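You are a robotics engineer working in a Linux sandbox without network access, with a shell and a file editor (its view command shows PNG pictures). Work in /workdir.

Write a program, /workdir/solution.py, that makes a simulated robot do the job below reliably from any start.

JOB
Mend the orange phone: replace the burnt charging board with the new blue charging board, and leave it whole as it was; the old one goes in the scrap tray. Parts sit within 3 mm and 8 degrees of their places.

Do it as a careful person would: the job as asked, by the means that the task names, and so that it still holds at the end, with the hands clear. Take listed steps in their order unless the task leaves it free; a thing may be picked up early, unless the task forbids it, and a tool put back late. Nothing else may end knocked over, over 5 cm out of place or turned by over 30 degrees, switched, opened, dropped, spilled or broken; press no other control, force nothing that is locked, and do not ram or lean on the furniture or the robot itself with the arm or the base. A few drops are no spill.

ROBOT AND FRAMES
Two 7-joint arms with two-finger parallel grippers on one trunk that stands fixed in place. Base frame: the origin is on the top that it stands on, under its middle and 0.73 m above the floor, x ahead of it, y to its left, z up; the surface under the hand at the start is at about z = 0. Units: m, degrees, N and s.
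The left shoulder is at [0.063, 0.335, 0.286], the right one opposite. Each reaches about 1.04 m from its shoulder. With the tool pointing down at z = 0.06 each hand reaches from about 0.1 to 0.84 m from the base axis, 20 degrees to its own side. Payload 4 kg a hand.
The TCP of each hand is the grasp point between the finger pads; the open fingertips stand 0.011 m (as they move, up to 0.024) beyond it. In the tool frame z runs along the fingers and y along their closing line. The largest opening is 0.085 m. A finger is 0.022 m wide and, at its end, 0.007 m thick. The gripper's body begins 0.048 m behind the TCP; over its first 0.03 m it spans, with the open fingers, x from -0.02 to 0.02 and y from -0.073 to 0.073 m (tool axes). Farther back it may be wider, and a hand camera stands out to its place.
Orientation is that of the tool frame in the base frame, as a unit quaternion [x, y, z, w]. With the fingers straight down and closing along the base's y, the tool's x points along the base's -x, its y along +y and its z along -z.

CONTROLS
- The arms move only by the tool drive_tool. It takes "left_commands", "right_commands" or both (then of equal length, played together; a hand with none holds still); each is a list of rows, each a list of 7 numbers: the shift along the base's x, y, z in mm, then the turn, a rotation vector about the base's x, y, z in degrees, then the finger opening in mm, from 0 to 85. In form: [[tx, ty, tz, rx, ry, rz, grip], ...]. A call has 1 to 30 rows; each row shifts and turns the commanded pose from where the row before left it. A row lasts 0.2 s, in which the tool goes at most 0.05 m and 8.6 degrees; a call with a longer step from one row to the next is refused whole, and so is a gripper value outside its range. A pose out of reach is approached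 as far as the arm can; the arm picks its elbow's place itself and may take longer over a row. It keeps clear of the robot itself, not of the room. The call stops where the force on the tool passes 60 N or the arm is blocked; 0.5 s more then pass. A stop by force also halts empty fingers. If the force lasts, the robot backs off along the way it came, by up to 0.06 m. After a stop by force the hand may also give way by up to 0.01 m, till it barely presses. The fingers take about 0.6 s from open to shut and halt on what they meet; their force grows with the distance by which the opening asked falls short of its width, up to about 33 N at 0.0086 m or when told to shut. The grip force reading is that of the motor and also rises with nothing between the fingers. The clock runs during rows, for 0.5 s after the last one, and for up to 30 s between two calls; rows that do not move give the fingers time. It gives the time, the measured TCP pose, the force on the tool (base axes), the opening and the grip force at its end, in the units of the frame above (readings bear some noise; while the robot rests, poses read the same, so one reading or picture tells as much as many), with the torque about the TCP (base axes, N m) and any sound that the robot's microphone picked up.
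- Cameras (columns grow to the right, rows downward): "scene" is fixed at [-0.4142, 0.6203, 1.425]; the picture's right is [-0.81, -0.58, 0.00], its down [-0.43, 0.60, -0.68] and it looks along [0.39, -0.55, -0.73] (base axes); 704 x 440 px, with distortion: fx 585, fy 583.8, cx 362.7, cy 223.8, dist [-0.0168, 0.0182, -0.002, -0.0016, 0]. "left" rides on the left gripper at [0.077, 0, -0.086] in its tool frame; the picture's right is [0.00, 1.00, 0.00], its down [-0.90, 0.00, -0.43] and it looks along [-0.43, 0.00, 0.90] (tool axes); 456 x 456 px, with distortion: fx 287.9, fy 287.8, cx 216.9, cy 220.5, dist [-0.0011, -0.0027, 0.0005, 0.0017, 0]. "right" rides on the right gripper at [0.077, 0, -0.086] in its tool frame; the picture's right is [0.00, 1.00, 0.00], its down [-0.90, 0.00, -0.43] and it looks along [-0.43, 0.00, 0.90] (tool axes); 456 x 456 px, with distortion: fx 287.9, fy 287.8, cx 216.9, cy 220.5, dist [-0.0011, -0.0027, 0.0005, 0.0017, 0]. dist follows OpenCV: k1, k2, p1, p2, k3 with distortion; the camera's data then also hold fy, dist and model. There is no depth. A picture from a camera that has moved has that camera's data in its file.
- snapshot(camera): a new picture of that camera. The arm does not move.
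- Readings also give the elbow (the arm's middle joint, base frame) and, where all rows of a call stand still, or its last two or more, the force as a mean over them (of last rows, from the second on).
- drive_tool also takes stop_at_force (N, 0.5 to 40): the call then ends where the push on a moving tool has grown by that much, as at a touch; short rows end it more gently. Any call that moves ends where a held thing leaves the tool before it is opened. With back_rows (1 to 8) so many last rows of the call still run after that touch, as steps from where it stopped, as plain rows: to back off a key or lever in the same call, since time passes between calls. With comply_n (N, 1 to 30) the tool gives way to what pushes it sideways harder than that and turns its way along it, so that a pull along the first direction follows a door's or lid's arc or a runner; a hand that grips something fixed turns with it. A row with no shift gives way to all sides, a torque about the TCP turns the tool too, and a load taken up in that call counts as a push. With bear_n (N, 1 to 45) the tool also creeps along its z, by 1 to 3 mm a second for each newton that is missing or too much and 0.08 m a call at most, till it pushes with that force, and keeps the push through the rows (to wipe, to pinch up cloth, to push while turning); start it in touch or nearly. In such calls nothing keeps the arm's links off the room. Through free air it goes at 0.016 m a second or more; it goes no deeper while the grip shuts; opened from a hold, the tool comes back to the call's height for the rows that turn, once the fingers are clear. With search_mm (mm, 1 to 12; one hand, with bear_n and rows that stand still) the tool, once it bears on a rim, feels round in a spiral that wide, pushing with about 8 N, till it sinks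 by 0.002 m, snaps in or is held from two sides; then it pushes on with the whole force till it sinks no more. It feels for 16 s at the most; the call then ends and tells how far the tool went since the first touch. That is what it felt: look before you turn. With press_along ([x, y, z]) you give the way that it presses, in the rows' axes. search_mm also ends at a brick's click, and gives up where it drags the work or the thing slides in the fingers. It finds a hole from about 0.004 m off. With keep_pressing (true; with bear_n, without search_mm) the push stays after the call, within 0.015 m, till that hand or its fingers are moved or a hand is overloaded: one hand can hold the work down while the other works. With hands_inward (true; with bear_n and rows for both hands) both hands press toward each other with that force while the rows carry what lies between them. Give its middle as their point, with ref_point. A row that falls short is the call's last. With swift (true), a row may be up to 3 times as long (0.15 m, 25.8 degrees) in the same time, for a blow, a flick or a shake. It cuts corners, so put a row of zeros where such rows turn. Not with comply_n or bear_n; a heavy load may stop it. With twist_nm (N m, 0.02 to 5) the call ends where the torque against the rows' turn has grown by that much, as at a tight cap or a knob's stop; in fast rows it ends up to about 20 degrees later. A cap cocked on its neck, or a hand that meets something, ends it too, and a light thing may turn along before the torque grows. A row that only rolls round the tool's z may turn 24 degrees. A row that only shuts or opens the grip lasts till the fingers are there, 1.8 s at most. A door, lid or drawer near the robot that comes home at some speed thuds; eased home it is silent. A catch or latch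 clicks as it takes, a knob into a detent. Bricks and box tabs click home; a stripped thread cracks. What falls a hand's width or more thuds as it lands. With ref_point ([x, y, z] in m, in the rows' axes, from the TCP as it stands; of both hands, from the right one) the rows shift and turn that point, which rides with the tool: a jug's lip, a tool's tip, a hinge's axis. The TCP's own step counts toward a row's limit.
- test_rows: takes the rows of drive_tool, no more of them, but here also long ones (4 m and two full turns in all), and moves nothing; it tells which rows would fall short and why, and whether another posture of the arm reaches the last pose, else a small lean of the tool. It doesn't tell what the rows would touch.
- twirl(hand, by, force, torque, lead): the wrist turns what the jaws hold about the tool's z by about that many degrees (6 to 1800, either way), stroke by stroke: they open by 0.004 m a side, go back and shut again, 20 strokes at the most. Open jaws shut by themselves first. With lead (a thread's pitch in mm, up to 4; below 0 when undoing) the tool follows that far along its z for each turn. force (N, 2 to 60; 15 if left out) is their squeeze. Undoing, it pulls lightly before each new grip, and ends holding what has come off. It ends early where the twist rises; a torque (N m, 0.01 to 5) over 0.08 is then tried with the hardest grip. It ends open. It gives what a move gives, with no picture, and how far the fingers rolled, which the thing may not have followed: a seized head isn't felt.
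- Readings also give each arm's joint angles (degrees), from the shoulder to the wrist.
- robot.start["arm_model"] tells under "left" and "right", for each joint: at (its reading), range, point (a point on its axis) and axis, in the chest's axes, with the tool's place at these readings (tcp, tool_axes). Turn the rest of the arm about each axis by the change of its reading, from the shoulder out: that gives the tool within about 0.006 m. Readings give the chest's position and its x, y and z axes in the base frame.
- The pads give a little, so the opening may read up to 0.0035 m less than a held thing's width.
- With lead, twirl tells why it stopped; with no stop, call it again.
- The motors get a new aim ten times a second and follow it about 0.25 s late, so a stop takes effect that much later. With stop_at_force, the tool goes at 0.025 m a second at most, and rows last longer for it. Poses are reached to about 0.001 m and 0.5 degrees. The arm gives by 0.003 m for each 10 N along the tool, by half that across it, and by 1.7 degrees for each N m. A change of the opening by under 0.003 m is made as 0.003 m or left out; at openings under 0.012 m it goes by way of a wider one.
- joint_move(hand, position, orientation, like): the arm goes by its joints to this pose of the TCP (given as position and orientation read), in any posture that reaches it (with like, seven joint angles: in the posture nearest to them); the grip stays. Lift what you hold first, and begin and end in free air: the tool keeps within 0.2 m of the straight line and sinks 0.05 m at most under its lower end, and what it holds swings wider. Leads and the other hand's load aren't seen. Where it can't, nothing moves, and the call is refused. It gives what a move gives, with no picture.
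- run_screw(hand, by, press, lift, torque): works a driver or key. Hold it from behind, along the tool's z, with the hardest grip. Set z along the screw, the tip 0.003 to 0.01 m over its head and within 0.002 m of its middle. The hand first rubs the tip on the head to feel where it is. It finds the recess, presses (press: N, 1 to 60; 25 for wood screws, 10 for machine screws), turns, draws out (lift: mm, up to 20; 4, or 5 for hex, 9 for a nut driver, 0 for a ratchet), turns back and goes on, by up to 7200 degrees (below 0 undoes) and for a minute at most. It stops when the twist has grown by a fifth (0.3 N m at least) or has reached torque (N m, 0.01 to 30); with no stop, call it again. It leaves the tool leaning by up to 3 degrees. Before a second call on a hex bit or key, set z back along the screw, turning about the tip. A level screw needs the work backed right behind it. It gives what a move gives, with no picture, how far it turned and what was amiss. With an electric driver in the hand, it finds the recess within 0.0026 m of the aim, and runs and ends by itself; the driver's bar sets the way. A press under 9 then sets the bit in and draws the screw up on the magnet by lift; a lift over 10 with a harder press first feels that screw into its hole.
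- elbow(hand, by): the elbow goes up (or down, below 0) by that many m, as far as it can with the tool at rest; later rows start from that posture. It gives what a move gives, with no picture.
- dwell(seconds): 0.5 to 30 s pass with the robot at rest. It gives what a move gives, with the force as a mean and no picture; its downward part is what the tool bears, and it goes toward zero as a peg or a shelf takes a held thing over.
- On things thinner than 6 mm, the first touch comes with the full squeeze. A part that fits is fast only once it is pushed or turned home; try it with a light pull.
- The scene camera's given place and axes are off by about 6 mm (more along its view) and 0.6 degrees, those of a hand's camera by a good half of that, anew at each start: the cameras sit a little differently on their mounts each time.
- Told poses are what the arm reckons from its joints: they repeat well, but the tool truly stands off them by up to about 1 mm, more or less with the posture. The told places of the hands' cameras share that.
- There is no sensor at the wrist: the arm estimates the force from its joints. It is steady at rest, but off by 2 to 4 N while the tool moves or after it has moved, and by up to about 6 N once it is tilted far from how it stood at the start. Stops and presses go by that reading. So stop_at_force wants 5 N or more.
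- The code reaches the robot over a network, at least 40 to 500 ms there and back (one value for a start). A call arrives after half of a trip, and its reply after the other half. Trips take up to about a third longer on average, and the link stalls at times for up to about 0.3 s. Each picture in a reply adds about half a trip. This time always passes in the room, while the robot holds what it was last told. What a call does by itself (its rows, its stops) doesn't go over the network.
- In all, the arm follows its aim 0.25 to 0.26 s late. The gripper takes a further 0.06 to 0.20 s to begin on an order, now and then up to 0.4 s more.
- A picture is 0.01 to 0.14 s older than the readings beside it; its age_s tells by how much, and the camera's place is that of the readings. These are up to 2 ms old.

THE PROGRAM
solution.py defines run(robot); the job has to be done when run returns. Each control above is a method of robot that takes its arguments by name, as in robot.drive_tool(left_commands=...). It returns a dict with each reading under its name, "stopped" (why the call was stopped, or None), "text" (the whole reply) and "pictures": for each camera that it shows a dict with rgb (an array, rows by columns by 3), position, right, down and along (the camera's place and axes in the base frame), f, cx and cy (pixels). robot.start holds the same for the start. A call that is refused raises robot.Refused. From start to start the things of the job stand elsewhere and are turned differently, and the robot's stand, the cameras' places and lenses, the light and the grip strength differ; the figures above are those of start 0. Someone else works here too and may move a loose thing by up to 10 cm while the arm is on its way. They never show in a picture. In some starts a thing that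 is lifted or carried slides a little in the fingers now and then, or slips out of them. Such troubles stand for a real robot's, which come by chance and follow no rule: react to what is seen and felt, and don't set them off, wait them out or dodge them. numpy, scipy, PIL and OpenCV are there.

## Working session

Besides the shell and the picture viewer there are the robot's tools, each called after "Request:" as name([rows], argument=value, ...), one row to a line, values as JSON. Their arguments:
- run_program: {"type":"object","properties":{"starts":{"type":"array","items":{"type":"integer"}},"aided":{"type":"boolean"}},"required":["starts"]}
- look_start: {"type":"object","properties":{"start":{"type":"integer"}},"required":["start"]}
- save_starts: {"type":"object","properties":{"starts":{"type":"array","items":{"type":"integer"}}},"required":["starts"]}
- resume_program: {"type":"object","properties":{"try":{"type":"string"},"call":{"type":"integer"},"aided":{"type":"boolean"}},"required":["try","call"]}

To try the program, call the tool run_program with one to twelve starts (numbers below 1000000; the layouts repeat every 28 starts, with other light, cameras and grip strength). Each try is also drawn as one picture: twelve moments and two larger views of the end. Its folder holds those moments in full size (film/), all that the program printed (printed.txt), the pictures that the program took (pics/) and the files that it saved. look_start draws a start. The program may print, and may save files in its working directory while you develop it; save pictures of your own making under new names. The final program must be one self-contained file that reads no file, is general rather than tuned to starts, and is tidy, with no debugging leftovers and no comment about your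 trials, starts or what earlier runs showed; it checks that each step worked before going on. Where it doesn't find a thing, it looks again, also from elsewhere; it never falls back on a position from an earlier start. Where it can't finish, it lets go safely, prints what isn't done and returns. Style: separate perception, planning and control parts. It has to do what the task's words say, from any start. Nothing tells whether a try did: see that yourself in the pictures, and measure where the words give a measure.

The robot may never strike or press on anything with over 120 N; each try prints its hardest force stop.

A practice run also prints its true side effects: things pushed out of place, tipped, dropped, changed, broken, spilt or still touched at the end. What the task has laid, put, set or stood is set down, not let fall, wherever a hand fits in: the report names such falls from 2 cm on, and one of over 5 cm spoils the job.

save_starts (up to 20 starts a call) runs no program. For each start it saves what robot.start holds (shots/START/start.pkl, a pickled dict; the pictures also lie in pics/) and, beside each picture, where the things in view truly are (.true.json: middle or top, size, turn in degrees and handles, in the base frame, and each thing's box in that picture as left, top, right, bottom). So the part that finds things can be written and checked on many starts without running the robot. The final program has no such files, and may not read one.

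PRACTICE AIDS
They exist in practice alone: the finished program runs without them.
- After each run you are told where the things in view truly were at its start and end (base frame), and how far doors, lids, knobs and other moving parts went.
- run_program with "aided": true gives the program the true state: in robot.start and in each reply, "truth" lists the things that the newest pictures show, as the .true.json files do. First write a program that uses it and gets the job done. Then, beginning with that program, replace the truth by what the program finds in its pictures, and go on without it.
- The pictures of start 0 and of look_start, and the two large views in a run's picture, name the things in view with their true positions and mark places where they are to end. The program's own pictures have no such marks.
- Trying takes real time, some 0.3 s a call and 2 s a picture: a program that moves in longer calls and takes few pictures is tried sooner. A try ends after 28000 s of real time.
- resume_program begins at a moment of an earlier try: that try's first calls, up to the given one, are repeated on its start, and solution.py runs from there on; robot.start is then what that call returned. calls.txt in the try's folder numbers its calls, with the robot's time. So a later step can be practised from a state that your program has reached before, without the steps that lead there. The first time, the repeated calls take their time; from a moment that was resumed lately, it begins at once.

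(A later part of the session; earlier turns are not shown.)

```bash
cd /workdir && cat src/c_vision.py
```

```text
# ----------------------------------------------------------------------------
# Perception: finding and measuring things in pictures
# ----------------------------------------------------------------------------

GAMMA = 1.5                 # pixel values to this power blur evenly across an edge
Solid = namedtuple("Solid", "pose boxes")
Sighting = namedtuple("Sighting", "pose score seen")

# How far a fit may leave its first guess: shifts and turns along and about the thing's own axes.
LYING_FLAT = (6, 6, 0.15, 0.1, 0.1, 6)
LYING_ANYHOW = (6, 6, 4, 8, 8, 6)

# How far from its outlines, in pixels, a fit looks for edges, round by round.
NEAR, FAR = (4, 2.5, 2), (10, 6, 4, 2.5, 2)


def told_pose(picture):
    axes = np.array([picture["right"], picture["down"], picture["along"]], float).T
    return make_pose(1000 * np.array(picture["position"]), Rotation.from_matrix(axes).as_rotvec(degrees=True))


class Mount:
    """How a camera truly sits, against its told place."""

    def __init__(self):
        self.error = np.eye(4)


class View:
    """A picture with its camera, and the solids that stand in front of everything in it."""

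    def __init__(self, picture, told, mount, hiders=()):
        self.told, self.mount, self.hiders = told, mount, list(hiders)
        self.light = cv2.GaussianBlur(picture["rgb"].astype(np.float32) ** GAMMA, (0, 0), 0.6)
        self.brightness = np.median(picture["rgb"].mean(axis=2))
        self.size = np.array(self.light.shape[1::-1])
        self.focal = np.array([picture["f"], picture.get("fy", picture["f"])])
        self.centre = np.array([picture["cx"], picture["cy"]])
        self.distortion = picture.get("dist", (0,) * 5)

    @property
    def camera(self):
        return self.told @ self.mount.error

    def project(self, points):
        camera = self.camera
        local = (points - camera[:3, 3]) @ camera[:3, :3]
        depth = np.maximum(local[..., 2], 1e-3)
        x, y = np.clip(local[..., 0] / depth, -2, 2), np.clip(local[..., 1] / depth, -2, 2)
        k1, k2, p1, p2, k3 = self.distortion
        r2 = np.minimum(x * x + y * y, 2)
        radial = 1 + r2 * (k1 + r2 * (k2 + r2 * k3))
        bent = np.stack([x * radial + 2 * p1 * x * y + p2 * (r2 + 2 * x * x),
                         y * radial + 2 * p2 * x * y + p1 * (r2 + 2 * y * y)], axis=-1)
        return bent * self.focal + self.centre

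    def sample(self, pixels):
        """The colours at a two-dimensional array of pixels."""
        return cv2.remap(self.light, pixels.astype(np.float32), None, cv2.INTER_LINEAR,
                         borderMode=cv2.BORDER_REPLICATE) ** (1 / GAMMA)

    def shows(self, points, hiders=(), own=None):
        """Which points lie in the picture with nothing in front of them."""
        pixels = self.project(points)
        shown = np.all((pixels > 4) & (pixels < self.size - 5), axis=-1)
        solids = [(solid, 0.6) for solid in (*self.hiders, *hiders)] + ([(own, -0.3)] if own else [])
        for solid, margin in solids:
            back = inverse(solid.pose)
            start = transform(back, points)
            with np.errstate(divide="ignore", invalid="ignore"):
                pace = 1 / (transform(back, self.camera[:3, 3]) - start)
                for box in np.asarray(solid.boxes):
                    a, b = (box[::2] - margin - start) * pace, (box[1::2] + margin - start) * pace
                    enter, leave = np.minimum(a, b).max(axis=-1), np.maximum(a, b).min(axis=-1)
                    shown &= ~((enter < leave) & (leave > 0) & (enter < 1))
        return shown

    def likeness(self, colour, rgb):
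        """How well each of these pixel values fits a named colour, from 0 to 1."""
        log = np.log(rgb + 6)
        values = (log[..., 0] - log[..., 1], log[..., 1] - log[..., 2],
                  rgb.mean(axis=-1) / self.brightness)
        fit = 1
        for value, (low, high) in zip(values, COLOURS[colour]):
            fit = fit * np.clip(1 + np.minimum(value - low, high - value) / 0.08, 0, 1)
        return fit


class EdgeMatch:
    """The edges that one view shows near a shape's outlines, within a reach in pixels."""

    STEP = 0.25

    def __init__(self, view, shape, pose, reach, hiders):
        self.view = view
        points, normals = shape.edges[:, :3].copy(), np.pad(shape.edges[:, 3:5], ((0, 0), (0, 1)))
        sight = transform(inverse(pose), view.camera[:3, 3]) - points
        facing = (sight * normals).sum(axis=1) / np.linalg.norm(sight, axis=1)
        foot = shape.edges[:, 5]
        points[:, 2] = np.where((facing > 0) & ~np.isnan(foot), foot, points[:, 2])
        keep = ~(np.isnan(foot) & (facing > 0.02))
        self.expected = keep.sum()
        keep &= view.shows(transform(pose, points), hiders, Solid(pose, shape.boxes))
        self.index, self.points = np.flatnonzero(keep), points[keep]
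        self.found, self.clarity = np.zeros(len(self.points), bool), np.zeros(0)
        self.normals = self.targets = np.zeros((len(self.points), 2))
        if keep.any():
            self._search(pose, normals[keep], shape.edges[keep, 6].astype(int), reach)

    def _search(self, pose, normals, contrasts, reach):
        pixels = self.view.project(transform(pose, self.points))
        along = self.view.project(transform(pose, self.points + np.cross((0, 0, 0.1), normals))) - pixels
        along /= np.linalg.norm(along, axis=1, keepdims=True) + 1e-9
        self.normals = along[:, ::-1] * (-1, 1)
        offsets = np.arange(-reach - 1, reach + 1.01, self.STEP)
        line = pixels[:, None] + self.normals[:, None] * offsets[:, None]
        profile = sum(self.view.sample(line + side * along[:, None]) for side in (-1, 0, 1)) / 3
        light, level = profile ** GAMMA, profile.mean(axis=1, keepdims=True) + 5
        change = (light[:, :-6] - light[:, 6:]) / (GAMMA * level ** (GAMMA - 1) * self.view.brightness / 100)
        strength = np.where((contrasts == ANY)[:, None], np.linalg.norm(change, axis=2),
                            np.einsum("nkc,nc->nk", change, CONTRASTS[contrasts]))
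        before, middle, after = strength[:, :-2], strength[:, 1:-1], strength[:, 2:]
        offsets = offsets[4:-4]
        peaks = np.where((middle >= before) & (middle > after) & (middle > 3.5), middle, 0)
        merit = np.sqrt(peaks) * np.exp(-0.5 * (offsets / reach) ** 2)
        best = np.arange(len(merit)), merit.argmax(axis=1)
        bend = np.minimum(before[best] - 2 * middle[best] + after[best], -1e-6)
        offset = offsets[best[1]] + self.STEP * np.clip((before[best] - after[best]) / bend / 2, -1, 1)
        self.targets = pixels + self.normals * offset[:, None]
        self.found = merit[best] > 0
        self.clarity = np.clip((peaks[best] - 3) / 6, 0, 1)[self.found]

    def misses(self, pose):
        """How many pixels the shape's outlines lie off the edges found."""
        away = self.view.project(transform(pose, self.points)) - self.targets
        return (away * self.normals).sum(axis=1)[self.found]


def assess(shape, pose, views, hiders=()):
    """A sighting: how well outlines and colours agree with the views, and what share is in sight."""
    matches = [EdgeMatch(view, shape, pose, 2, hiders) for view in views]
    visible = sum(len(match.points) for match in matches)
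    agreeing = sum(match.clarity @ np.exp(-0.5 * match.misses(pose) ** 2) for match in matches)
    colours = []
    for view in views:
        for colour, points in shape.patches:
            points = transform(pose, points)
            points = points[view.shows(points, hiders, Solid(pose, shape.boxes))]
            if len(points) > 1:
                colours.append(view.likeness(colour, view.sample(view.project(points)[None])).mean())
    score = agreeing / max(visible, 20) * np.mean(colours) if colours else 0.0
    return Sighting(pose, score, visible / max(1, sum(match.expected for match in matches)))


def adjust(place, values, matches, slack):
    """The values, kept near zero, at which place(values) lies best on the matched edges.

    Edges that miss by much more than the slack, in pixels, count little.
    """
    def misses(trial):
        pose = place(trial)
        return np.concatenate([match.misses(pose) for match in matches]) / slack

    unit = np.eye(len(values))
    now = misses(values)
    slopes = np.stack([(misses(values + 0.01 * nudge) - now) / 0.01 for nudge in unit], axis=1)
    step, weights = np.zeros(len(values)), 1 / (1 + now ** 2 / 4)
    for _ in range(8):
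        weighted = slopes.T * weights
        step = -np.linalg.solve(weighted @ slopes + 2 * unit, weighted @ now + 2 * values)
        weights = 1 / (1 + (now + slopes @ step) ** 2 / 2) ** 2
    return values + step


def fit(shape, guess, views, leeway, hiders=(), reaches=NEAR):
    """Move a shape from a guessed pose onto its edges in the views."""
    def place(values):
        return guess @ make_pose(*np.split(values * leeway, 2))

    values = np.zeros(6)
    for reach in reaches:
        matches = [EdgeMatch(view, shape, place(values), reach, hiders) for view in views]
        values = adjust(place, values, matches, reach / 4)
    return assess(shape, place(values), views, hiders)


def merit(sighting):
    return sighting.score * min(1, sighting.seen / 0.6)


def measure(shape, guess, views, levels, hiders):
    """The best fit near a guess: level at one of these heights, unless another does clearly better."""
    def fit_level(pose):
        level = min(levels, key=lambda z: abs(z - pose[2, 3]))
        return fit(shape, levelled(pose, level), views, LYING_FLAT, hiders)

    free = max((fit(shape, guess, views, LYING_ANYHOW, hiders, reaches) for reaches in (NEAR, FAR)), key=merit)
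    level = max(fit_level(guess), fit_level(free.pose), key=merit)
    return level if merit(level) > merit(free) - 0.05 else free


def calibrate(shape, guess, views, poses):
    """Correct the camera's mount from views of a level thing at a known height.

    The poses are where each view alone shows the thing.
    """
    def place(values):
        shift, turn, mount_shift, mount_turn = np.split(values, 4)
        views[0].mount.error = make_pose(5 * mount_shift, 0.5 * mount_turn)
        return guess @ make_pose(shift * (20, 20, 0.1), turn * (0.05, 0.05, 5))

    values = np.zeros(12)
    for slacks in ((30, 10, 3, 1), (0.5,), (0.5,)):
        matches = [EdgeMatch(view, shape, pose, 2, ()) for view, pose in zip(views, poses)]
        for slack in slacks:
            values = adjust(place, values, matches, slack)
        poses = [place(values)] * len(views)
    return assess(shape, poses[0], views)


class TopView:
    """A view redrawn as seen from straight above, true for things at one height."""

    def __init__(self, view, centre, half, height, cell, hiders=()):
        steps = np.arange(-half, half, cell)
        self.x, self.y, self.cell = centre[0] + steps, centre[1] + steps, cell
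        self.points = np.stack(np.broadcast_arrays(self.x[:, None], self.y, height), axis=-1)
        self.rgb = view.sample(view.project(self.points))
        self.shown = view.shows(self.points, hiders)

    def edge_field(self, contrast):
        """Edges as complex numbers of size up to 1, at their outward normal's angle, or at
        twice that where the contrast may go either way."""
        image = cv2.GaussianBlur(np.log(self.rgb + 20), (0, 0), 0.8)
        slope = np.gradient(image, axis=0) + 1j * np.gradient(image, axis=1)
        if contrast == ANY:
            field, faint = (slope ** 2).sum(axis=2), 0.03 ** 2
        else:
            field, faint = -slope @ CONTRASTS[contrast], 0.02
        field *= self.shown / (np.abs(field) + faint)
        return cv2.GaussianBlur(field.real, (0, 0), 1) + 1j * cv2.GaussianBlur(field.imag, (0, 0), 1)


def candidates(shape, view, centre, half, base, hiders=(), count=5):
    """Rough poses at which a shape might lie level on a base height, the likeliest first."""
    length = (shape.high - shape.low).max()
    cell = 1.0 if length < 55 else 2.0
    tops = {z: TopView(view, centre, half + length / 2, base + z, cell, hiders)
            for z in {shape.face, *(points[0, 2] for _, points in shape.patches)}}
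    top = tops[shape.face]
    likeness = {(colour, z): view.likeness(colour, tops[z].rgb) * tops[z].shown
                for colour, z in {(colour, points[0, 2]) for colour, points in shape.patches}}
    edges = shape.edges[np.abs(shape.edges[:, 2] - shape.face) < 1]
    fields = {contrast: top.edge_field(contrast) for contrast in set(edges[:, 6].astype(int))}

    def gather(values, cells, points, turn, weights=1):
        offsets = turn * (points[:, 0] + 1j * points[:, 1]) / cell
        i = np.clip(cells[:, :1] + np.rint(offsets.real).astype(int), 0, len(top.x) - 1)
        j = np.clip(cells[:, 1:] + np.rint(offsets.imag).astype(int), 0, len(top.y) - 1)
        return (values[i, j] * weights).real

    window = np.ones((int(length / cell) | 1,) * 2, np.uint8)
    near = [cv2.dilate(np.uint8(values > 0.5), window) for values in likeness.values()]
    promising = np.argwhere(np.all(near, axis=0))
    best, best_yaw = np.zeros(top.shown.shape, np.float32), np.zeros(top.shown.shape)
    for yaw in range(0, 360, 5):
        turn, cells, colours = np.exp(1j * np.radians(yaw)), promising, np.ones(len(promising))
        for colour, points in shape.patches:
            colours = colours * (0.25 + 0.75 * gather(likeness[colour, points[0, 2]], cells,
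                                                      points[::1 + len(points) // 8], turn).mean(axis=1))
            cells, colours = cells[colours > 0.07], colours[colours > 0.07]
        support = 0
        for contrast, field in fields.items():
            some = edges[edges[:, 6] == contrast]
            normals = np.conj(turn * (some[:, 3] + 1j * some[:, 4])) ** (2 if contrast == ANY else 1)
            support += gather(field, cells, some, turn, normals).sum(axis=1) / len(edges)
        score = support * colours ** 0.5
        better = score > best[tuple(cells.T)]
        best[tuple(cells[better].T)], best_yaw[tuple(cells[better].T)] = score[better], yaw
    peaks = np.argwhere((best == cv2.dilate(best, np.ones((9, 9)))) & (best > 0.04))
    peaks = sorted(peaks, key=lambda peak: -best[tuple(peak)])[:count]
    return [flat_pose(top.x[i], top.y[j], base, best_yaw[i, j] + flip)
            for i, j in peaks for flip in (0, 180)]


def search(shape, view, centre, half, base, hiders=(), leeway=LYING_FLAT):
    """The best sighting of a shape within a square about a centre, or None."""
    return max((fit(shape, pose, [view], leeway, hiders)
                for pose in candidates(shape, view, centre, half, base, hiders)), key=merit, default=None)


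class MatMap:
    """Where the table has shown the same bare mat as lies round the jig."""

    CELL = 3.0

    def __init__(self, view, phone):
        self.centre = phone[:3, 3]
        top, hue = self._hues(view, ())
        outside = OPEN_PHONE.outside(phone, top.points)
        self.hue = np.median(hue[top.shown & (outside > 8) & (outside < 30)], axis=0)
        self.points, self.bare = top.points, np.zeros(top.shown.shape, bool)

    def _hues(self, view, hiders):
        top = TopView(view, self.centre, 360, self.centre[2], self.CELL, hiders)
        log = np.log(top.rgb + 6)
        return top, log[..., :2] - log[..., 1:]

    def update(self, view, hiders):
        top, hue = self._hues(view, hiders)
        bare = cv2.medianBlur(np.uint8(np.all(np.abs(hue - self.hue) < (0.3, 0.2), axis=-1)), 3)
        sight = view.camera[:3, 3] - self.points
        steep = sight[..., 2] > 0.6 * np.linalg.norm(sight, axis=-1)
        self.bare = np.where(top.shown & steep, bare > 0, self.bare)

    def within(self, pose, radius):
        return np.linalg.norm(self.points[..., :2] - pose[:2, 3], axis=-1) < radius

    def block(self, pose):
        self.bare &= ~self.within(pose, 12)

    def borders(self, pose):
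        return self.bare[self.within(pose, 45)].mean() > 0.1
```

```bash
cd /workdir && cat src/d_plan.py src/e_control.py
```

```text
# ----------------------------------------------------------------------------
# Planning: how each part is held, and where it goes
# ----------------------------------------------------------------------------

CARRY_HEIGHT = 44           # of a carried part's underside; clears the open phone and all on the mat
HOVER_HEIGHT = 76           # of the empty tool; its fingertips clear the closed phone
SURVEY_HEIGHT = 250
TRANSIT_HEIGHT = 340        # clears the standing leaflets
TRAY_FLOOR, BLOCK_TOP = 3.7, 14
HEADINGS = (-130, 120)      # what the left wrist can turn to


@dataclass(frozen=True, eq=False)
class Part:
    shape: Shape
    seat: tuple             # its origin in the phone's frame
    tips: tuple             # where the fingertips take it, in its own frame
    width: float            # between the pads
    play: float             # extra opening while the fingers go round it
    engaged: float          # this near above its seat it can only be inside its guides
    heading: float = 0      # of the hand, against the part
    lean: float = 0
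    snap: tuple = None      # where it is pressed home, if it is a snap fit

    @property
    def name(self):
        return self.shape.name

    @property
    def grasp(self):
        """The tool's pose in the part's frame."""
        return tool_pose(self.tips, self.heading, self.lean) @ make_pose((0, 0, -finger_reach(self.width)))

    @property
    def hold_leeway(self):
        """Between the pads a part can only slide along them and swing about their closing line."""
        return (0.5, 3, 1, 1, 0.3, 0.4) if self.heading else (3, 0.5, 2, 0.5, 5, 0.4)

    def seat_in(self, phone):
        return phone @ make_pose(self.seat)


def board_part(shape):
    """A board is taken by its socket. The lean keeps the wrist off the other arm's base."""
    return Part(shape, (-48.2, 0, 26), (-2.4, 6.5, 4.6), 13.9, 7, 3.5, heading=90, lean=4.5)


COVER_PART = Part(COVER, (0, 0, 26), (0, 0, 4), 56, 11, 2.3, snap=(0, 0, 16))
BATTERY_PART = Part(BATTERY, (15, 0, 27.4), (0, 0, 4), 42, 10, 1.8)
SPEAKER_PART = Part(SPEAKER, (-31, 0, 26), (2, 0, 5.5), 42, 10, 3, snap=(3, 0, 12.3))
BURNT_PART, NEW_PART = board_part(BURNT_BOARD), board_part(NEW_BOARD)
IN_THE_WAY = (COVER_PART, BATTERY_PART, SPEAKER_PART)


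def heading_of(tool):
    """The tool's heading, unwrapped so that turns between two headings never wind the wrist up."""
    return (yaw_of(tool) + 200) % 360 - 200


def plan_grasp(part, pose):
    """The tool's pose on a part; the other way round where the wrist cannot turn that far."""
    grasp = pose @ part.grasp
    if HEADINGS[0] <= heading_of(grasp) <= HEADINGS[1]:
        return grasp
    tips = make_pose(part.tips)
    return pose @ tips @ make_pose(turn=(0, 0, 180)) @ inverse(tips) @ part.grasp


def lookouts(centre, height):
    """Tool poses from which the camera looks down on the table round a point."""
    for offset in ((0, 0), (-40, 70), (30, -70), (-60, -20)):
        yield tool_pose((*(np.array(centre) + offset), height), 0, -15)


def choose_spot(part, phone, mat, others):
    """A pose on the bare mat with room for a part, the fingers round it and the hand above.

    The others are (shape, pose) pairs of the low things known to lie about.
    """
    outside = np.min([shape.outside(pose, mat.points) for shape, pose in others], axis=0)
    empty, low = mat.bare & (outside > 3), mat.bare | (outside < 35)

    def clearance(free, pose, x0, x1, y0, y1):
        """For each cell, the least room round a rectangle that is drawn about it in a pose's axes."""
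        room = mat.CELL * cv2.distanceTransform(np.pad(np.uint8(free), 1), cv2.DIST_L2, 5)[1:-1, 1:-1]
        corners = np.array([(x0, y0), (x1, y0), (x1, y1), (x0, y1)]) @ pose[:2, :2].T / mat.CELL
        kernel = cv2.fillConvexPoly(np.zeros((61, 61), np.uint8), np.int32(30.5 + corners[:, ::-1]), 1)
        return cv2.erode(room, kernel)

    (x0, y0, _), (x1, y1, _) = part.shape.low, part.shape.high
    fingers = (part.width + part.play) / 2 + 9
    distance = np.linalg.norm(mat.points - phone[:3, 3], axis=-1)
    spots = []
    for turn in (0,) if part.heading else (0, 30, -30, 60, -60, 90, -90):
        pose = phone @ make_pose(turn=(0, 0, turn))
        hand = pose @ part.grasp
        room = np.minimum.reduce([clearance(empty, pose, x0, x1, y0, y1),
                                  clearance(empty, hand, -12, 12, -fingers, fingers),
                                  clearance(low, hand, -12, 12, -50, 50),
                                  clearance(low, hand, 0, 65, -25, 25)])
        merits = np.where(room > 4, np.minimum(room, 18) - 0.02 * distance - 6 * bool(turn), -np.inf)
        best = np.unravel_index(merits.argmax(), merits.shape)
        if np.isfinite(merits[best]):
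            spots.append((merits[best], flat_pose(*mat.points[best], yaw_of(pose))))
    return max(spots, key=lambda spot: spot[0])[1] if spots else None


# ----------------------------------------------------------------------------
# Control: the arm
# ----------------------------------------------------------------------------

TOUCH_FORCE = 6
PRESS_FORCE = 42


class Mishap(Failure):
    """A step that went wrong in a way that another go may mend."""


class Arm:
    """An arm with its gripper and hand camera. The aim is the pose last commanded."""

    def __init__(self, robot, side):
        self.robot, self.side = robot, side
        self._read(robot.start)
        self.aim, self.width = self.pose, min(self.opening, 85)
        self.camera = inverse(self.pose) @ told_pose(robot.start["pictures"][side])
        self.mount = Mount()
        self.snaps = 0

    def _read(self, reply):
        turn = Rotation.from_quat(reply[f"{self.side}_orientation"]).as_rotvec(degrees=True)
        self.pose = make_pose(1000 * np.array(reply[f"{self.side}_position"]), turn)
        self.force = np.array(reply[f"{self.side}_ft_force"])
        self.opening = 1000 * reply[f"{self.side}_opening"]

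    def _drive(self, steps, guard=None):
        """Run the steps, and tell whether they all ran."""
        options = {"stop_at_force": guard} if guard else {}
        for first in range(0, len(steps), 30):
            some = steps[first:first + 30]
            options[f"{self.side}_commands"] = [[*map(float, step), float(self.width)] for step in some]
            reply = self.robot.drive_tool(**options)
            self._read(reply)
            self.snaps += "snap" in reply["text"]
            if reply["stopped"] or "out of reach" in reply["text"]:
                self.aim = self.pose
                return False
            for step in some:
                self.aim = advanced(self.aim, step)
        return True

    def move(self, goal, pace=25, guard=None):
        """Go straight to a pose, at a pace in mm a row, and tell whether nothing stopped the move."""
        if abs(heading_of(goal) - heading_of(self.aim)) > 150:
            halfway = tool_pose((goal[:3, 3] + self.aim[:3, 3]) / 2,
                                (heading_of(goal) + heading_of(self.aim)) / 2)
            if not self.move(halfway, pace, guard):
                return False
        distance, angle = gap(goal, self.aim)
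        count = int(max(1, np.ceil(distance / pace), np.ceil(angle / 8)))
        rest = [] if guard else [np.zeros(6)] * 2
        return self._drive([difference(goal, self.aim) / count] * count + rest, guard)

    def reach(self, goal, pace=25):
        """Go to a pose through free air, and make sure of getting there."""
        for _ in range(2):
            self.move(goal, pace)
            distance, angle = gap(goal, self.pose)
            if distance < 3 and angle < 2:
                return
            self.aim = self.pose
        raise Mishap("the hand did not get where it was sent")

    def descend(self, goal, heights):
        """Come down toward a pose in stages, working off what friction in the joints leaves over."""
        bias = np.zeros(6)
        for height in heights:
            stage = shifted(goal, z=height)
            self.reach(advanced(stage, bias), pace=4)
            bias += 0.8 * difference(stage, self.pose)

    def rise(self, z, pace=10):
        if self.pose[2, 3] < z - 2:
            self.reach(at_height(self.aim, z), pace)

    def lower(self, depth):
        """Go down by a depth at most, and tell whether the hand touched something on the way."""
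        before = self.force[2]
        finished = self.move(shifted(self.aim, z=-depth), pace=1.5, guard=TOUCH_FORCE)
        return not finished or self.force[2] - before > TOUCH_FORCE

    def press(self):
        """Push straight down, harder and harder, until a catch snaps; then ease off."""
        touching, resting, snaps = self.aim, self.force.copy(), self.snaps
        for _ in range(14):
            load = self.force - resting
            if self.snaps > snaps or load[2] > PRESS_FORCE:
                break
            self.move(shifted(self.aim, *np.clip(0.25 * load[:2], -2, 2), -3.5), pace=2)
        self.move(touching, pace=5)
        return self.snaps > snaps

    def set_fingers(self, width):
        if width != self.width:
            self.width = width
            self._drive([np.zeros(6)] * 3)

    def look(self):
        picture = self.robot.snapshot(camera=self.side)["pictures"][self.side]
        return View(picture, self.pose @ self.camera, self.mount, [Solid(self.pose, finger_boxes(self.opening))])
```

```bash
cd /workdir && cat src/f_job.py src/z_hook.py; tail -60 solution.py
```

```text
# ----------------------------------------------------------------------------
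# Control: the repair
# ----------------------------------------------------------------------------

SURE = 0.65                 # the least merit of a sighting that is believed
ATTEMPTS = 6


def believable(sighting):
    return sighting is not None and merit(sighting) > SURE


class Repair:
    def __init__(self, robot):
        self.robot = robot
        self.arm = Arm(robot, "left")
        self.phone = None
        self.places = {}            # where each loose thing's shape was last known to be
        self.held = None            # the part in the fingers
        self.hold = None            # its pose in the tool frame
        self.mat = None

    @property
    def table(self):
        return self.phone[2, 3]

    def hiders(self, shape):
        """The solids that may stand between the camera and a shape."""
        places = {**self.places, OPEN_PHONE: self.phone}
        if self.held:
            places[self.held.shape] = self.arm.pose @ self.hold
        return [Solid(pose, other.boxes) for other, pose in places.items() if other is not shape]

    # Finding things ---------------------------------------------------------

    def find_phone(self):
        other = Arm(self.robot, "right")
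        other.rise(400, pace=25)
        other.move(at_height(shifted(other.aim, *((250, -680) - other.aim[:2, 3])), 400))
        picture = self.robot.start["pictures"]["scene"]
        hint = search(CLOSED_PHONE, View(picture, told_pose(picture), Mount()), (300, 0), 500, 0)
        points = [(220, y) for y in (-150, 150, -300)]
        if believable(hint):
            points.insert(0, hint.pose[:2, 3] * (1, 0.55))
        self.arm.rise(TRANSIT_HEIGHT + 20, pace=25)
        for point in points:
            self.arm.move(tool_pose((*point, TRANSIT_HEIGHT), 0, -15))
            sighting = search(CLOSED_PHONE, self.arm.look(), point, 300, 0, leeway=LYING_ANYHOW)
            if believable(sighting):
                self.phone = levelled(sighting.pose, 0)
                return
        raise Failure("the phone is nowhere to be seen")

    def measure_phone(self):
        """Look at the phone from all round and touch it: that places it and the hand camera."""
        arm, views, poses = self.arm, [], []
        for point, heading in (((40, 20, 180), 0), ((0, 0, 125), -65), ((0, 0, 125), 80),
                               ((0, 0, 125), 0), ((-15, 0, 90), 0)):
            arm.move(self.phone @ tool_pose(point, heading))
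            view = arm.look()
            sighting = search(CLOSED_PHONE, view, self.phone[:2, 3], 30, 0, leeway=LYING_ANYHOW)
            if believable(sighting):
                views.append(view)
                poses.append(sighting.pose)
        if len(views) < 4:
            raise Mishap("the phone does not show clearly from close by")
        arm.set_fingers(0)
        arm.reach(self.phone @ tool_pose((0, 0, CLOSED_PHONE.face + finger_reach(0) + 10), 0))
        if not arm.lower(20):
            raise Mishap("the phone was not felt where it was seen")
        table = arm.pose[2, 3] - finger_reach(0) - CLOSED_PHONE.face
        sighting = calibrate(CLOSED_PHONE, at_height(self.phone, table), views, poses)
        if not believable(sighting):
            raise Mishap("the views of the phone do not agree")
        self.phone = sighting.pose
        self.places = {part.shape: part.seat_in(self.phone) for part in (*IN_THE_WAY, BURNT_PART)}

    def survey(self):
        """Views of the whole work place, each from somewhere else."""
        for lookout in lookouts(self.phone[:2, 3] * (1, 0.55), self.table + SURVEY_HEIGHT):
            self.arm.rise(self.table + HOVER_HEIGHT)
            self.arm.width = 85
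            self.arm.move(lookout)
            yield self.look_at_mat()

    def look_at_mat(self):
        view = self.arm.look()
        self.mat = self.mat or MatMap(view, self.phone)
        self.mat.update(view, self.hiders(None))
        return view

    def search_view(self, shape, view, centre, half, bases):
        """Where a view shows a thing on one of these heights, or None. Off the mat it must be beyond doubt."""
        sightings = [search(shape, view, centre, half, self.table + base, self.hiders(shape),
                            LYING_FLAT if shape is TRAY else LYING_ANYHOW) for base in bases]
        best = max(filter(None, sightings), key=merit, default=None)
        if believable(best) and (merit(best) > 0.85 or self.mat.borders(best.pose)
                                 or OPEN_PHONE.outside(self.phone, best.pose[:3, 3]) < 0):
            return best.pose
        return None

    def find(self, shape, bases):
        """The places at which views of the whole work place seem to show a thing."""
        for view in self.survey():
            pose = self.search_view(shape, view, view.camera[:2, 3], 280, bases)
            if pose is not None:
                yield pose

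    def find_tray(self):
        for pose in self.find(TRAY, (0,)):
            self.places[TRAY] = pose
            return pose
        raise Mishap("the scrap tray is nowhere to be seen")

    def find_room(self, part):
        """Look the mat over, and choose where to lay a part."""
        for view in self.survey():
            for shape, base in ((TRAY, 0), (NEW_BOARD, BLOCK_TOP)):
                pose = self.search_view(shape, view, view.camera[:2, 3], 280, (base,))
                if pose is not None:
                    self.places[shape] = pose
            spot = self.free_spot(part)
            if spot is not None:
                return spot
        raise Failure(f"there is no room on the mat for the {part.name}")

    def free_spot(self, part):
        others = [(shape, pose) for shape, pose in self.places.items() if shape is not part.shape]
        return choose_spot(part, self.phone, self.mat, others + [(OPEN_PHONE, self.phone)])

    def hover_pose(self, part, pose):
        return at_height(plan_grasp(part, levelled(pose)), self.table + HOVER_HEIGHT)

    def inspect(self, part, guess):
        """Measure a part from two views close above where it should be; None if it is not about there."""
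        arm, shape, hiders = self.arm, part.shape, self.hiders(part.shape)
        levels = self.table + np.array((0, TRAY_FLOOR, BLOCK_TOP, part.seat[2]))
        arm.rise(self.table + HOVER_HEIGHT)
        arm.width = part.width + part.play + 15
        arm.reach(shifted(self.hover_pose(part, guess), 0, 35, 25))
        views = [arm.look()]
        sighting = measure(shape, guess, views, levels, hiders)
        pose = sighting.pose if merit(sighting) > 0.8 else self.search_view(
            shape, views[0], guess[:2, 3], 120, {0, round(guess[2, 3] - self.table)})
        if pose is None:
            return None
        arm.reach(self.hover_pose(part, pose))
        views.append(arm.look())
        pose = measure(shape, pose, views, levels, hiders).pose
        if not believable(assess(shape, pose, views[1:], hiders)):
            return None
        self.places[shape] = pose
        return pose

    def locate(self, part):
        """Where a part lies now, with the hand hovering over it."""
        known = [self.places[part.shape]] if part.shape in self.places else []
        for guess in chain(known, self.find(part.shape, (0, BLOCK_TOP, 30))):
            pose = self.inspect(part, guess)
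            if pose is not None:
                return pose
        raise Mishap(f"the {part.name} is nowhere to be seen")

    def is_seated(self, part, pose):
        offset = inverse(part.seat_in(self.phone)) @ pose
        return (np.hypot(*offset[:2, 3]) < 2 and offset[2, 3] < 1.8
                and abs(yaw_of(offset)) < 3 and tilt_of(offset) < 3)

    # Handling parts ---------------------------------------------------------

    def check_hold(self):
        part = self.held
        if abs(self.arm.opening - part.width) > 4:
            fallen = self.arm.pose @ self.hold
            self.places[part.shape] = levelled(fallen, self.table)
            if self.arm.opening < 3:
                self.held = None
            raise Mishap(f"the {part.name} is not properly in the fingers")

    def carry(self, goal, pace=15):
        """Move the held part to a pose."""
        self.arm.move(goal @ inverse(self.hold), pace)
        self.check_hold()
        if gap(self.arm.pose @ self.hold, goal)[0] > 3:
            self.arm.reach(goal @ inverse(self.hold), pace)

    def measure_hold(self):
        """See how the held part sits in the fingers, and return the view."""
        part, view = self.held, self.arm.look()
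        guess, hiders = self.arm.pose @ self.hold, self.hiders(self.held.shape)
        sighting = fit(part.shape, guess, [view], part.hold_leeway, hiders)
        if sighting.score < 0.75:
            tool = self.arm.pose
            starts = [tool @ make_pose((slide, 0, 0)) @ make_pose((0, 0, 18), (0, swing, 0))
                      @ make_pose((0, 0, -18)) @ self.hold for slide in (-6, 0, 6) for swing in (-12, 0, 12)]
            sighting = max([sighting] + [fit(part.shape, start, [view], 2 * np.array(part.hold_leeway), hiders, FAR)
                                         for start in starts],
                           key=lambda other: other.score)
        if sighting.score > 0.45:
            self.hold = inverse(self.arm.pose) @ sighting.pose
        return view

    def pick(self, part, pose):
        """Take a part that the hand hovers over, and lift it to the carrying height."""
        arm, grasp = self.arm, plan_grasp(part, pose)
        arm.width = part.width + part.play
        above = part.shape.high[2] - part.tips[2] + 4
        arm.descend(grasp, (above + 5, above))
        if arm.lower(above) and arm.pose[2, 3] > grasp[2, 3] + 1.5:
            raise Mishap(f"a finger met something beside the {part.name}")
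        arm.set_fingers(0)
        if abs(arm.opening - part.width) > 2.5:
            arm.set_fingers(part.width + part.play)
            raise Mishap(f"the fingers missed the {part.name}")
        self.held, self.hold = part, inverse(grasp) @ pose
        self.hold[(0, 2), 3] = (inverse(arm.pose) @ pose)[(0, 2), 3]
        self.lift()

    def lift(self):
        low = self.held.shape.lowest(self.arm.pose @ self.hold)
        goal = shifted(self.arm.aim, z=max(0, self.table + CARRY_HEIGHT - low))
        self.arm.move(goal, pace=3)
        self.check_hold()
        if self.arm.pose[2, 3] < goal[2, 3] - 3:
            raise Mishap(f"the {self.held.name} does not come up")

    def release(self):
        part, self.held = self.held, None
        self.places[part.shape] = self.arm.pose @ self.hold
        self.arm.set_fingers(part.width + part.play)
        self.arm.rise(self.table + HOVER_HEIGHT, pace=6)

    def set_down(self, spot, highest=3):
        """Lower the held part onto a spot until it rests there, and let go of it."""
        part = self.held
        self.carry(at_height(spot, self.table + CARRY_HEIGHT))
        self.arm.lower(CARRY_HEIGHT + 8)
        self.check_hold()
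        if part.shape.lowest(self.arm.pose @ self.hold) > self.table + highest:
            self.mat.block(spot)
            self.lift()
            raise Mishap(f"something lies where the {part.name} was to go")
        self.release()

    def insert(self):
        """Bring the held part into its guides in the phone, and let go of it."""
        arm, part = self.arm, self.held
        self.carry(at_height(part.seat_in(self.phone), self.table + CARRY_HEIGHT))
        for along, across in ((0, 0), (0, 0), (1.5, 0), (-1.5, 0), (0, 1.2), (0, -1.2)):
            view = self.measure_hold()
            if gap(self.hold, inverse(part.grasp))[1] > 8:
                raise Mishap(f"the {part.name} sits askew in the fingers")
            sighting = fit(OPEN_PHONE, self.phone, [view], (0.7, 0.7, 0.3, 0.05, 0.05, 0.2),
                           self.hiders(OPEN_PHONE), reaches=(3, 2))
            seat = part.seat_in(sighting.pose if sighting.score > SURE else self.phone)
            goal = seat @ inverse(self.hold) @ make_pose((along, across, 0))
            arm.descend(goal, (15, 11.5, 8))
            arm.lower(16)
            self.check_hold()
            if arm.pose[2, 3] - goal[2, 3] < part.engaged:
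                self.release()
                return
            self.lift()
        raise Mishap(f"the {part.name} does not go into its place")

    def press_home(self, part):
        """Press a snap fit with the closed fingers, and tell whether it is home."""
        arm = self.arm
        point = transform(part.seat_in(self.phone), part.snap) + (0, 0, finger_reach(0))
        arm.set_fingers(0)
        arm.reach(tool_pose(point + (0, 0, 10), yaw_of(self.phone)))
        arm.lower(18)
        if arm.pose[2, 3] - point[2] > part.engaged:
            return False
        snapped = arm.press()
        arm.rise(point[2] + 6)
        if snapped:
            return True
        arm.lower(14)
        return arm.pose[2, 3] - point[2] < 0.5

    def put_aside(self):
        """Lay down whatever is in the fingers."""
        if self.held:
            self.lift()
            self.look_at_mat()
            spot = self.free_spot(self.held)
            if spot is None:
                raise Failure(f"there is no room on the mat for the {self.held.name}")
            self.set_down(spot, highest=8)

    # The steps --------------------------------------------------------------

    def fetch(self, part):
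        """Pick a part up from wherever it is."""
        seat = part.seat_in(self.phone)
        if part is BURNT_PART and self.is_seated(part, self.places.get(part.shape, np.eye(4))):
            self.arm.width = part.width + part.play
            self.arm.reach(self.hover_pose(part, seat))
            self.pick(part, seat)
        else:
            pose = self.locate(part)
            self.pick(part, seat if self.is_seated(part, pose) else pose)

    def take_out(self, part):
        spot = self.find_room(part)
        self.fetch(part)
        self.measure_hold()
        self.set_down(spot)
        if self.locate(part)[2, 3] > self.table + 20:
            raise Mishap(f"the {part.name} is not out of the phone")

    def scrap(self, part):
        tray = self.find_tray()
        self.fetch(part)
        self.carry(flat_pose(*tray[:2, 3], self.table + CARRY_HEIGHT, yaw_of(self.phone)))
        view = self.arm.look()
        sighting = max((fit(TRAY, tray, [view], LYING_FLAT, self.hiders(TRAY), reaches) for reaches in (NEAR, FAR)),
                       key=merit)
        if sighting.score < 0.6:
            raise Mishap("the scrap tray is no longer where it was seen")
        self.set_down(flat_pose(*sighting.pose[:2, 3], self.table, yaw_of(self.phone)), highest=TRAY_FLOOR + 5)
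        pose = self.locate(part)
        if TRAY.outside(self.find_tray(), pose[:3, 3]) > -12 or pose[2, 3] > self.table + TRAY_FLOOR + 4:
            raise Mishap(f"the {part.name} is not in the tray")

    def put_in(self, part):
        pose = self.locate(part)
        if not self.is_seated(part, pose):
            self.pick(part, pose)
            self.insert()
        if part.snap and not self.press_home(part):
            raise Mishap(f"the {part.name} has not snapped home")
        if not self.is_seated(part, self.locate(part)):
            raise Mishap(f"the {part.name} does not sit in its place")
        self.places[part.shape] = part.seat_in(self.phone)

    def steps(self):
        """The job as (description, action, arguments)."""
        return ([("find the phone", self.find_phone, ()), ("measure the phone", self.measure_phone, ())]
                + [(f"take out the {part.name}", self.take_out, (part,)) for part in IN_THE_WAY]
                + [(f"put the {BURNT_PART.name} in the tray", self.scrap, (BURNT_PART,))]
                + [(f"put in the {part.name}", self.put_in, (part,)) for part in (NEW_PART, *IN_THE_WAY[::-1])])

    def persist(self, action, arguments):
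        for attempt in range(1, ATTEMPTS + 1):
            try:
                self.put_aside()
                return action(*arguments)
            except Mishap as mishap:
                if attempt == ATTEMPTS:
                    raise
                print(f"Trying again: {mishap}.")

    def withdraw(self):
        """Let go safely and take the hand well clear."""
        try:
            self.put_aside()
        except Failure:
            if self.held:
                self.arm.lower(self.arm.pose[2, 3])
                self.release()
        self.arm.move(at_height(self.arm.aim, max(self.arm.pose[2, 3], 180)))


def run(robot):
    repair = Repair(robot)
    steps = repair.steps()
    try:
        while steps:
            _, action, arguments = steps[0]
            repair.persist(action, arguments)
            steps.pop(0)
        print("The phone is mended.")
    except (Failure, robot.Refused) as failure:
        print(f"Stopped: {failure}. Not done: {'; '.join(step[0] for step in steps)}.")
    repair.withdraw()


# ---- development hook (not part of the final program) ----
import pickle as _pk, sys as _sys
np.set_printoptions(precision=2, suppress=True, linewidth=200)
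_S = {"n": 0, "calls": 0, "repair": None}
_log = open("log.txt", "w", buffering=1)
def _L(*a): print(*(str(x).replace("array", "").replace("; the commanded pose now lies on the row's line, as far along as the tool got", "") for x in a), file=_log)
def _pp(T): return None if T is None else np.r_[T[:3, 3], Rotation.from_matrix(T[:3, :3]).as_euler('ZYX', degrees=True)]
def _stack():
    f, out = _sys._getframe(2), []
    while f:
        if f.f_code.co_name not in ('run', 'persist', '_w', '<module>', '_drive') and f.f_code.co_filename == _stack.__code__.co_filename: out.append(f.f_code.co_name)
        f = f.f_back
    return '/'.join(out[::-1])
def _look(self):
    r = self.robot.snapshot(camera=self.side); picture = r["pictures"][self.side]; _S["calls"] += 1
    R = _S["repair"]; _S["n"] += 1
    _pk.dump(dict(pic=picture, told=self.pose @ self.camera, tool=self.pose, opening=self.opening, truth=r.get("truth"), tag=_stack(), mount=self.mount.error,
                  phone=R.phone, places={k.name: v for k, v in R.places.items()}, held=R.held and R.held.name, hold=R.hold, step=_S.get("step")), open(f"v{_S['n']:03d}.pkl", "wb"))
    _L(f"  VIEW {_S['n']} call {_S['calls']} {_stack()}")
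    return View(picture, self.pose @ self.camera, self.mount, [Solid(self.pose, finger_boxes(self.opening))])
Arm.look = _look
_read0 = Arm._read
def _read(self, reply):
    _read0(self, reply)
    extra = [l for l in reply["text"].split("\n") if not l.startswith(("left_", "right_", "chest", "clock", "left joints", "right joints", "stopped"))]
    if hasattr(self, "aim"):
        _S["calls"] += 1
        _L(f"    {_S['calls']} t{reply['clock']:.0f} {_stack()} p{self.pose[:3,3].round(1)} h{heading_of(self.pose):.1f} F{self.force} o{self.opening:.1f}", (reply["stopped"] or "").replace("(left hand): the force on the tool changed by as much as was asked", "F"), extra or "")
Arm._read = _read
def _wrap(name, show):
    f = getattr(Repair, name)
    def _w(self, *a, **k):
        _S["repair"] = self
        if name == "persist": _S["step"] = (a[0].__name__, a[1] and a[1][0].name); _L("STEP", *_S["step"])
        try: out = f(self, *a, **k)
        except Failure as e:
            if not getattr(e, "told", 0): e.told = 1; _L("  !! FAIL", name, e)
            raise
        if show: _L("  >>", name, show(self, a, out))
        return out
    _w.__name__ = name
    setattr(Repair, name, _w)
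_wrap("persist", None)
for _n in ("take_out", "scrap", "put_in", "put_aside"): _wrap(_n, None)
_wrap("measure_phone", lambda s, a, o: (_pp(s.phone), _pp(s.arm.mount.error)))
_wrap("inspect", lambda s, a, o: (a[0].name, _pp(o), "seat", None if o is None else _pp(inverse(a[0].seat_in(s.phone)) @ o)))
_wrap("search_view", lambda s, a, o: (a[0].name, _pp(o)))
_wrap("free_spot", lambda s, a, o: (a[0].name, _pp(o)))
_wrap("measure_hold", lambda s, a, o: (s.held.name, _pp(s.held.grasp @ s.hold)))
_wrap("release", None)
_wrap("press_home", lambda s, a, o: o)
_merit0 = believable
def believable(s):
    _L("     merit", None if s is None else f"{s.score:.2f} {s.seen:.2f}", _stack().split('/')[-1]); return _merit0(s)
                return
            self.aim = self.pose
        raise Mishap("the hand did not get where it was sent")

    def descend(self, goal, heights):
        """Come down toward a pose in stages, working off what friction in the joints leaves over."""
        bias = np.zeros(6)
        for height in heights:
            stage = shifted(goal, z=height)
            self.reach(advanced(stage, bias), pace=4)
            bias += 0.8 * difference(stage, self.pose)

    def rise(self, z, pace=10):
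        if self.pose[2, 3] < z - 2:
            self.reach(at_height(self.aim, z), pace)

    def lower(self, depth):
        """Go down by a depth at most, and tell whether the hand touched something on the way."""
        before = self.force[2]
        finished = self.move(shifted(self.aim, z=-depth), pace=1.5, guard=TOUCH_FORCE)
        return not finished or self.force[2] - before > TOUCH_FORCE

    def press(self):
        """Push straight down, harder and harder, until a catch snaps; then ease off."""
        touching, resting, snaps = self.aim, self.force.copy(), self.snaps
        for _ in range(14):
            load = self.force - resting
            if self.snaps > snaps or load[2] > PRESS_FORCE:
                break
            self.move(shifted(self.aim, *np.clip(0.25 * load[:2], -2, 2), -3.5), pace=2)
        self.move(touching, pace=5)
        return self.snaps > snaps

    def set_fingers(self, width):
        if width != self.width:
            self.width = width
            self._drive([np.zeros(6)] * 3)

    def look(self):
        picture = self.robot.snapshot(camera=self.side)["pictures"][self.side]
        return View(picture, self.pose @ self.camera, self.mount, [Solid(self.pose, finger_boxes(self.opening))])



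def run(robot):
    arm = Arm.__new__(Arm); arm.robot, arm.side, arm.snaps = robot, "left", 0
    arm._read(robot.start); arm.aim, arm.width = arm.pose, 21
    out = open("out.txt","w",buffering=1)
    seat = BURNT_PART.seat_in(flat_pose(195.22,-274.97,-0.03,0.26))
    grasp = seat @ BURNT_PART.grasp
    print(grasp[:3,3], file=out)
    for op in (20.9, 18):
        for dz in (-1.5,-1,-0.5,0,0.5,1,1.5,-1,-0.5,0,0.5):
            arm.width = op
            g = shifted(grasp, z=dz)
            arm.descend(g, (13, 8))
            t = arm.lower(8); p0 = arm.pose[:3,3] - grasp[:3,3]; f0 = arm.force
            arm.set_fingers(0)
            print(op, dz, t, p0.round(1), f0, "->", (arm.pose[:3,3]-grasp[:3,3]).round(1), arm.force, round(arm.opening,1), file=out)
            arm.set_fingers(op)
```

Request:
resume_program(try="017_start12", call=85)

```text
start 12: the program ran to its end; ended at 339 s after 110 calls; force stops 2, the hardest at 60 N; side effects: none; picture: runs/018_start12/film.png
truly, at the start (base frame, m): new blue charging board middle [0.207, -0.168, 0.018], turned -109.0 degrees; orange back cover middle [0.195, -0.275, 0.034], turned -90.0 degrees; scrap top [0.32, -0.196, 0.004], turned -63.0 degrees; leaflet middle [0.538, -0.155, 0.133], turned -89.0 degrees; steel barrel middle [0.24, 0.085, 0.037], turned -90.0 degrees; scrap tray middle [0.32, -0.196, 0.009], turned -63.0 degrees; green round cell middle [0.242, -0.496, 0.037], turned -90.0 degrees; green round cell middle [0.242, -0.54, 0.037], turned -90.0 degrees; brass nozzle middle [0.42, 0.13, 0.019], turned -90.0 degrees; knurled ring nut middle [0.33, 0.145, 0.014], turned -90.0 degrees; green round cell middle [0.242, -0.584, 0.037], turned -90.0 degrees; green round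 cell middle [0.198, -0.496, 0.037], turned -90.0 degrees; white rest block middle [0.207, -0.168, 0.007], turned -109.0 degrees; leaflet middle [0.464, -0.73, 0.133], turned -90.0 degrees; mica sleeve middle [0.24, 0.155, 0.025], turned -90.0 degrees; wooden cell block middle [0.22, -0.54, 0.008], turned -90.0 degrees
truly, at the end (base frame, m): new blue charging board middle [0.207, -0.168, 0.018], turned -109.0 degrees; thick battery pack middle [0.134, -0.176, 0.005], turned -90.0 degrees; speaker module middle [0.28, -0.095, 0.006], turned -90.0 degrees; orange back cover middle [0.168, -0.092, 0.008], turned -90.0 degrees; burnt charging board middle [0.147, -0.275, 0.03], turned -90.0 degrees; scrap top [0.32, -0.196, 0.004], turned -63.0 degrees; white rest block middle [0.207, -0.168, 0.007], turned -109.0 degrees; scrap tray middle [0.32, -0.196, 0.009], turned -63.0 degrees; yellow cell spacer middle [0.065, -0.48, 0.011], turned -90.0 degrees; green round cell middle [0.198, -0.496, 0.037], turned -90.0 degrees; green round cell middle [0.242, -0.496, 0.037], turned -90.0 degrees; green round cell middle [0.198, -0.54, 0.037], turned -90.0 degrees; wooden cell block middle [0.22, -0.54, 0.008], turned -90.0 degrees; green round cell middle [0.242, -0.54, 0.037], turned -90.0 degrees; green round cell middle [0.198, -0.584, 0.037], turned -90.0 degrees; green round cell middle [0.242, -0.584, 0.037], turned -90.0 degrees
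```

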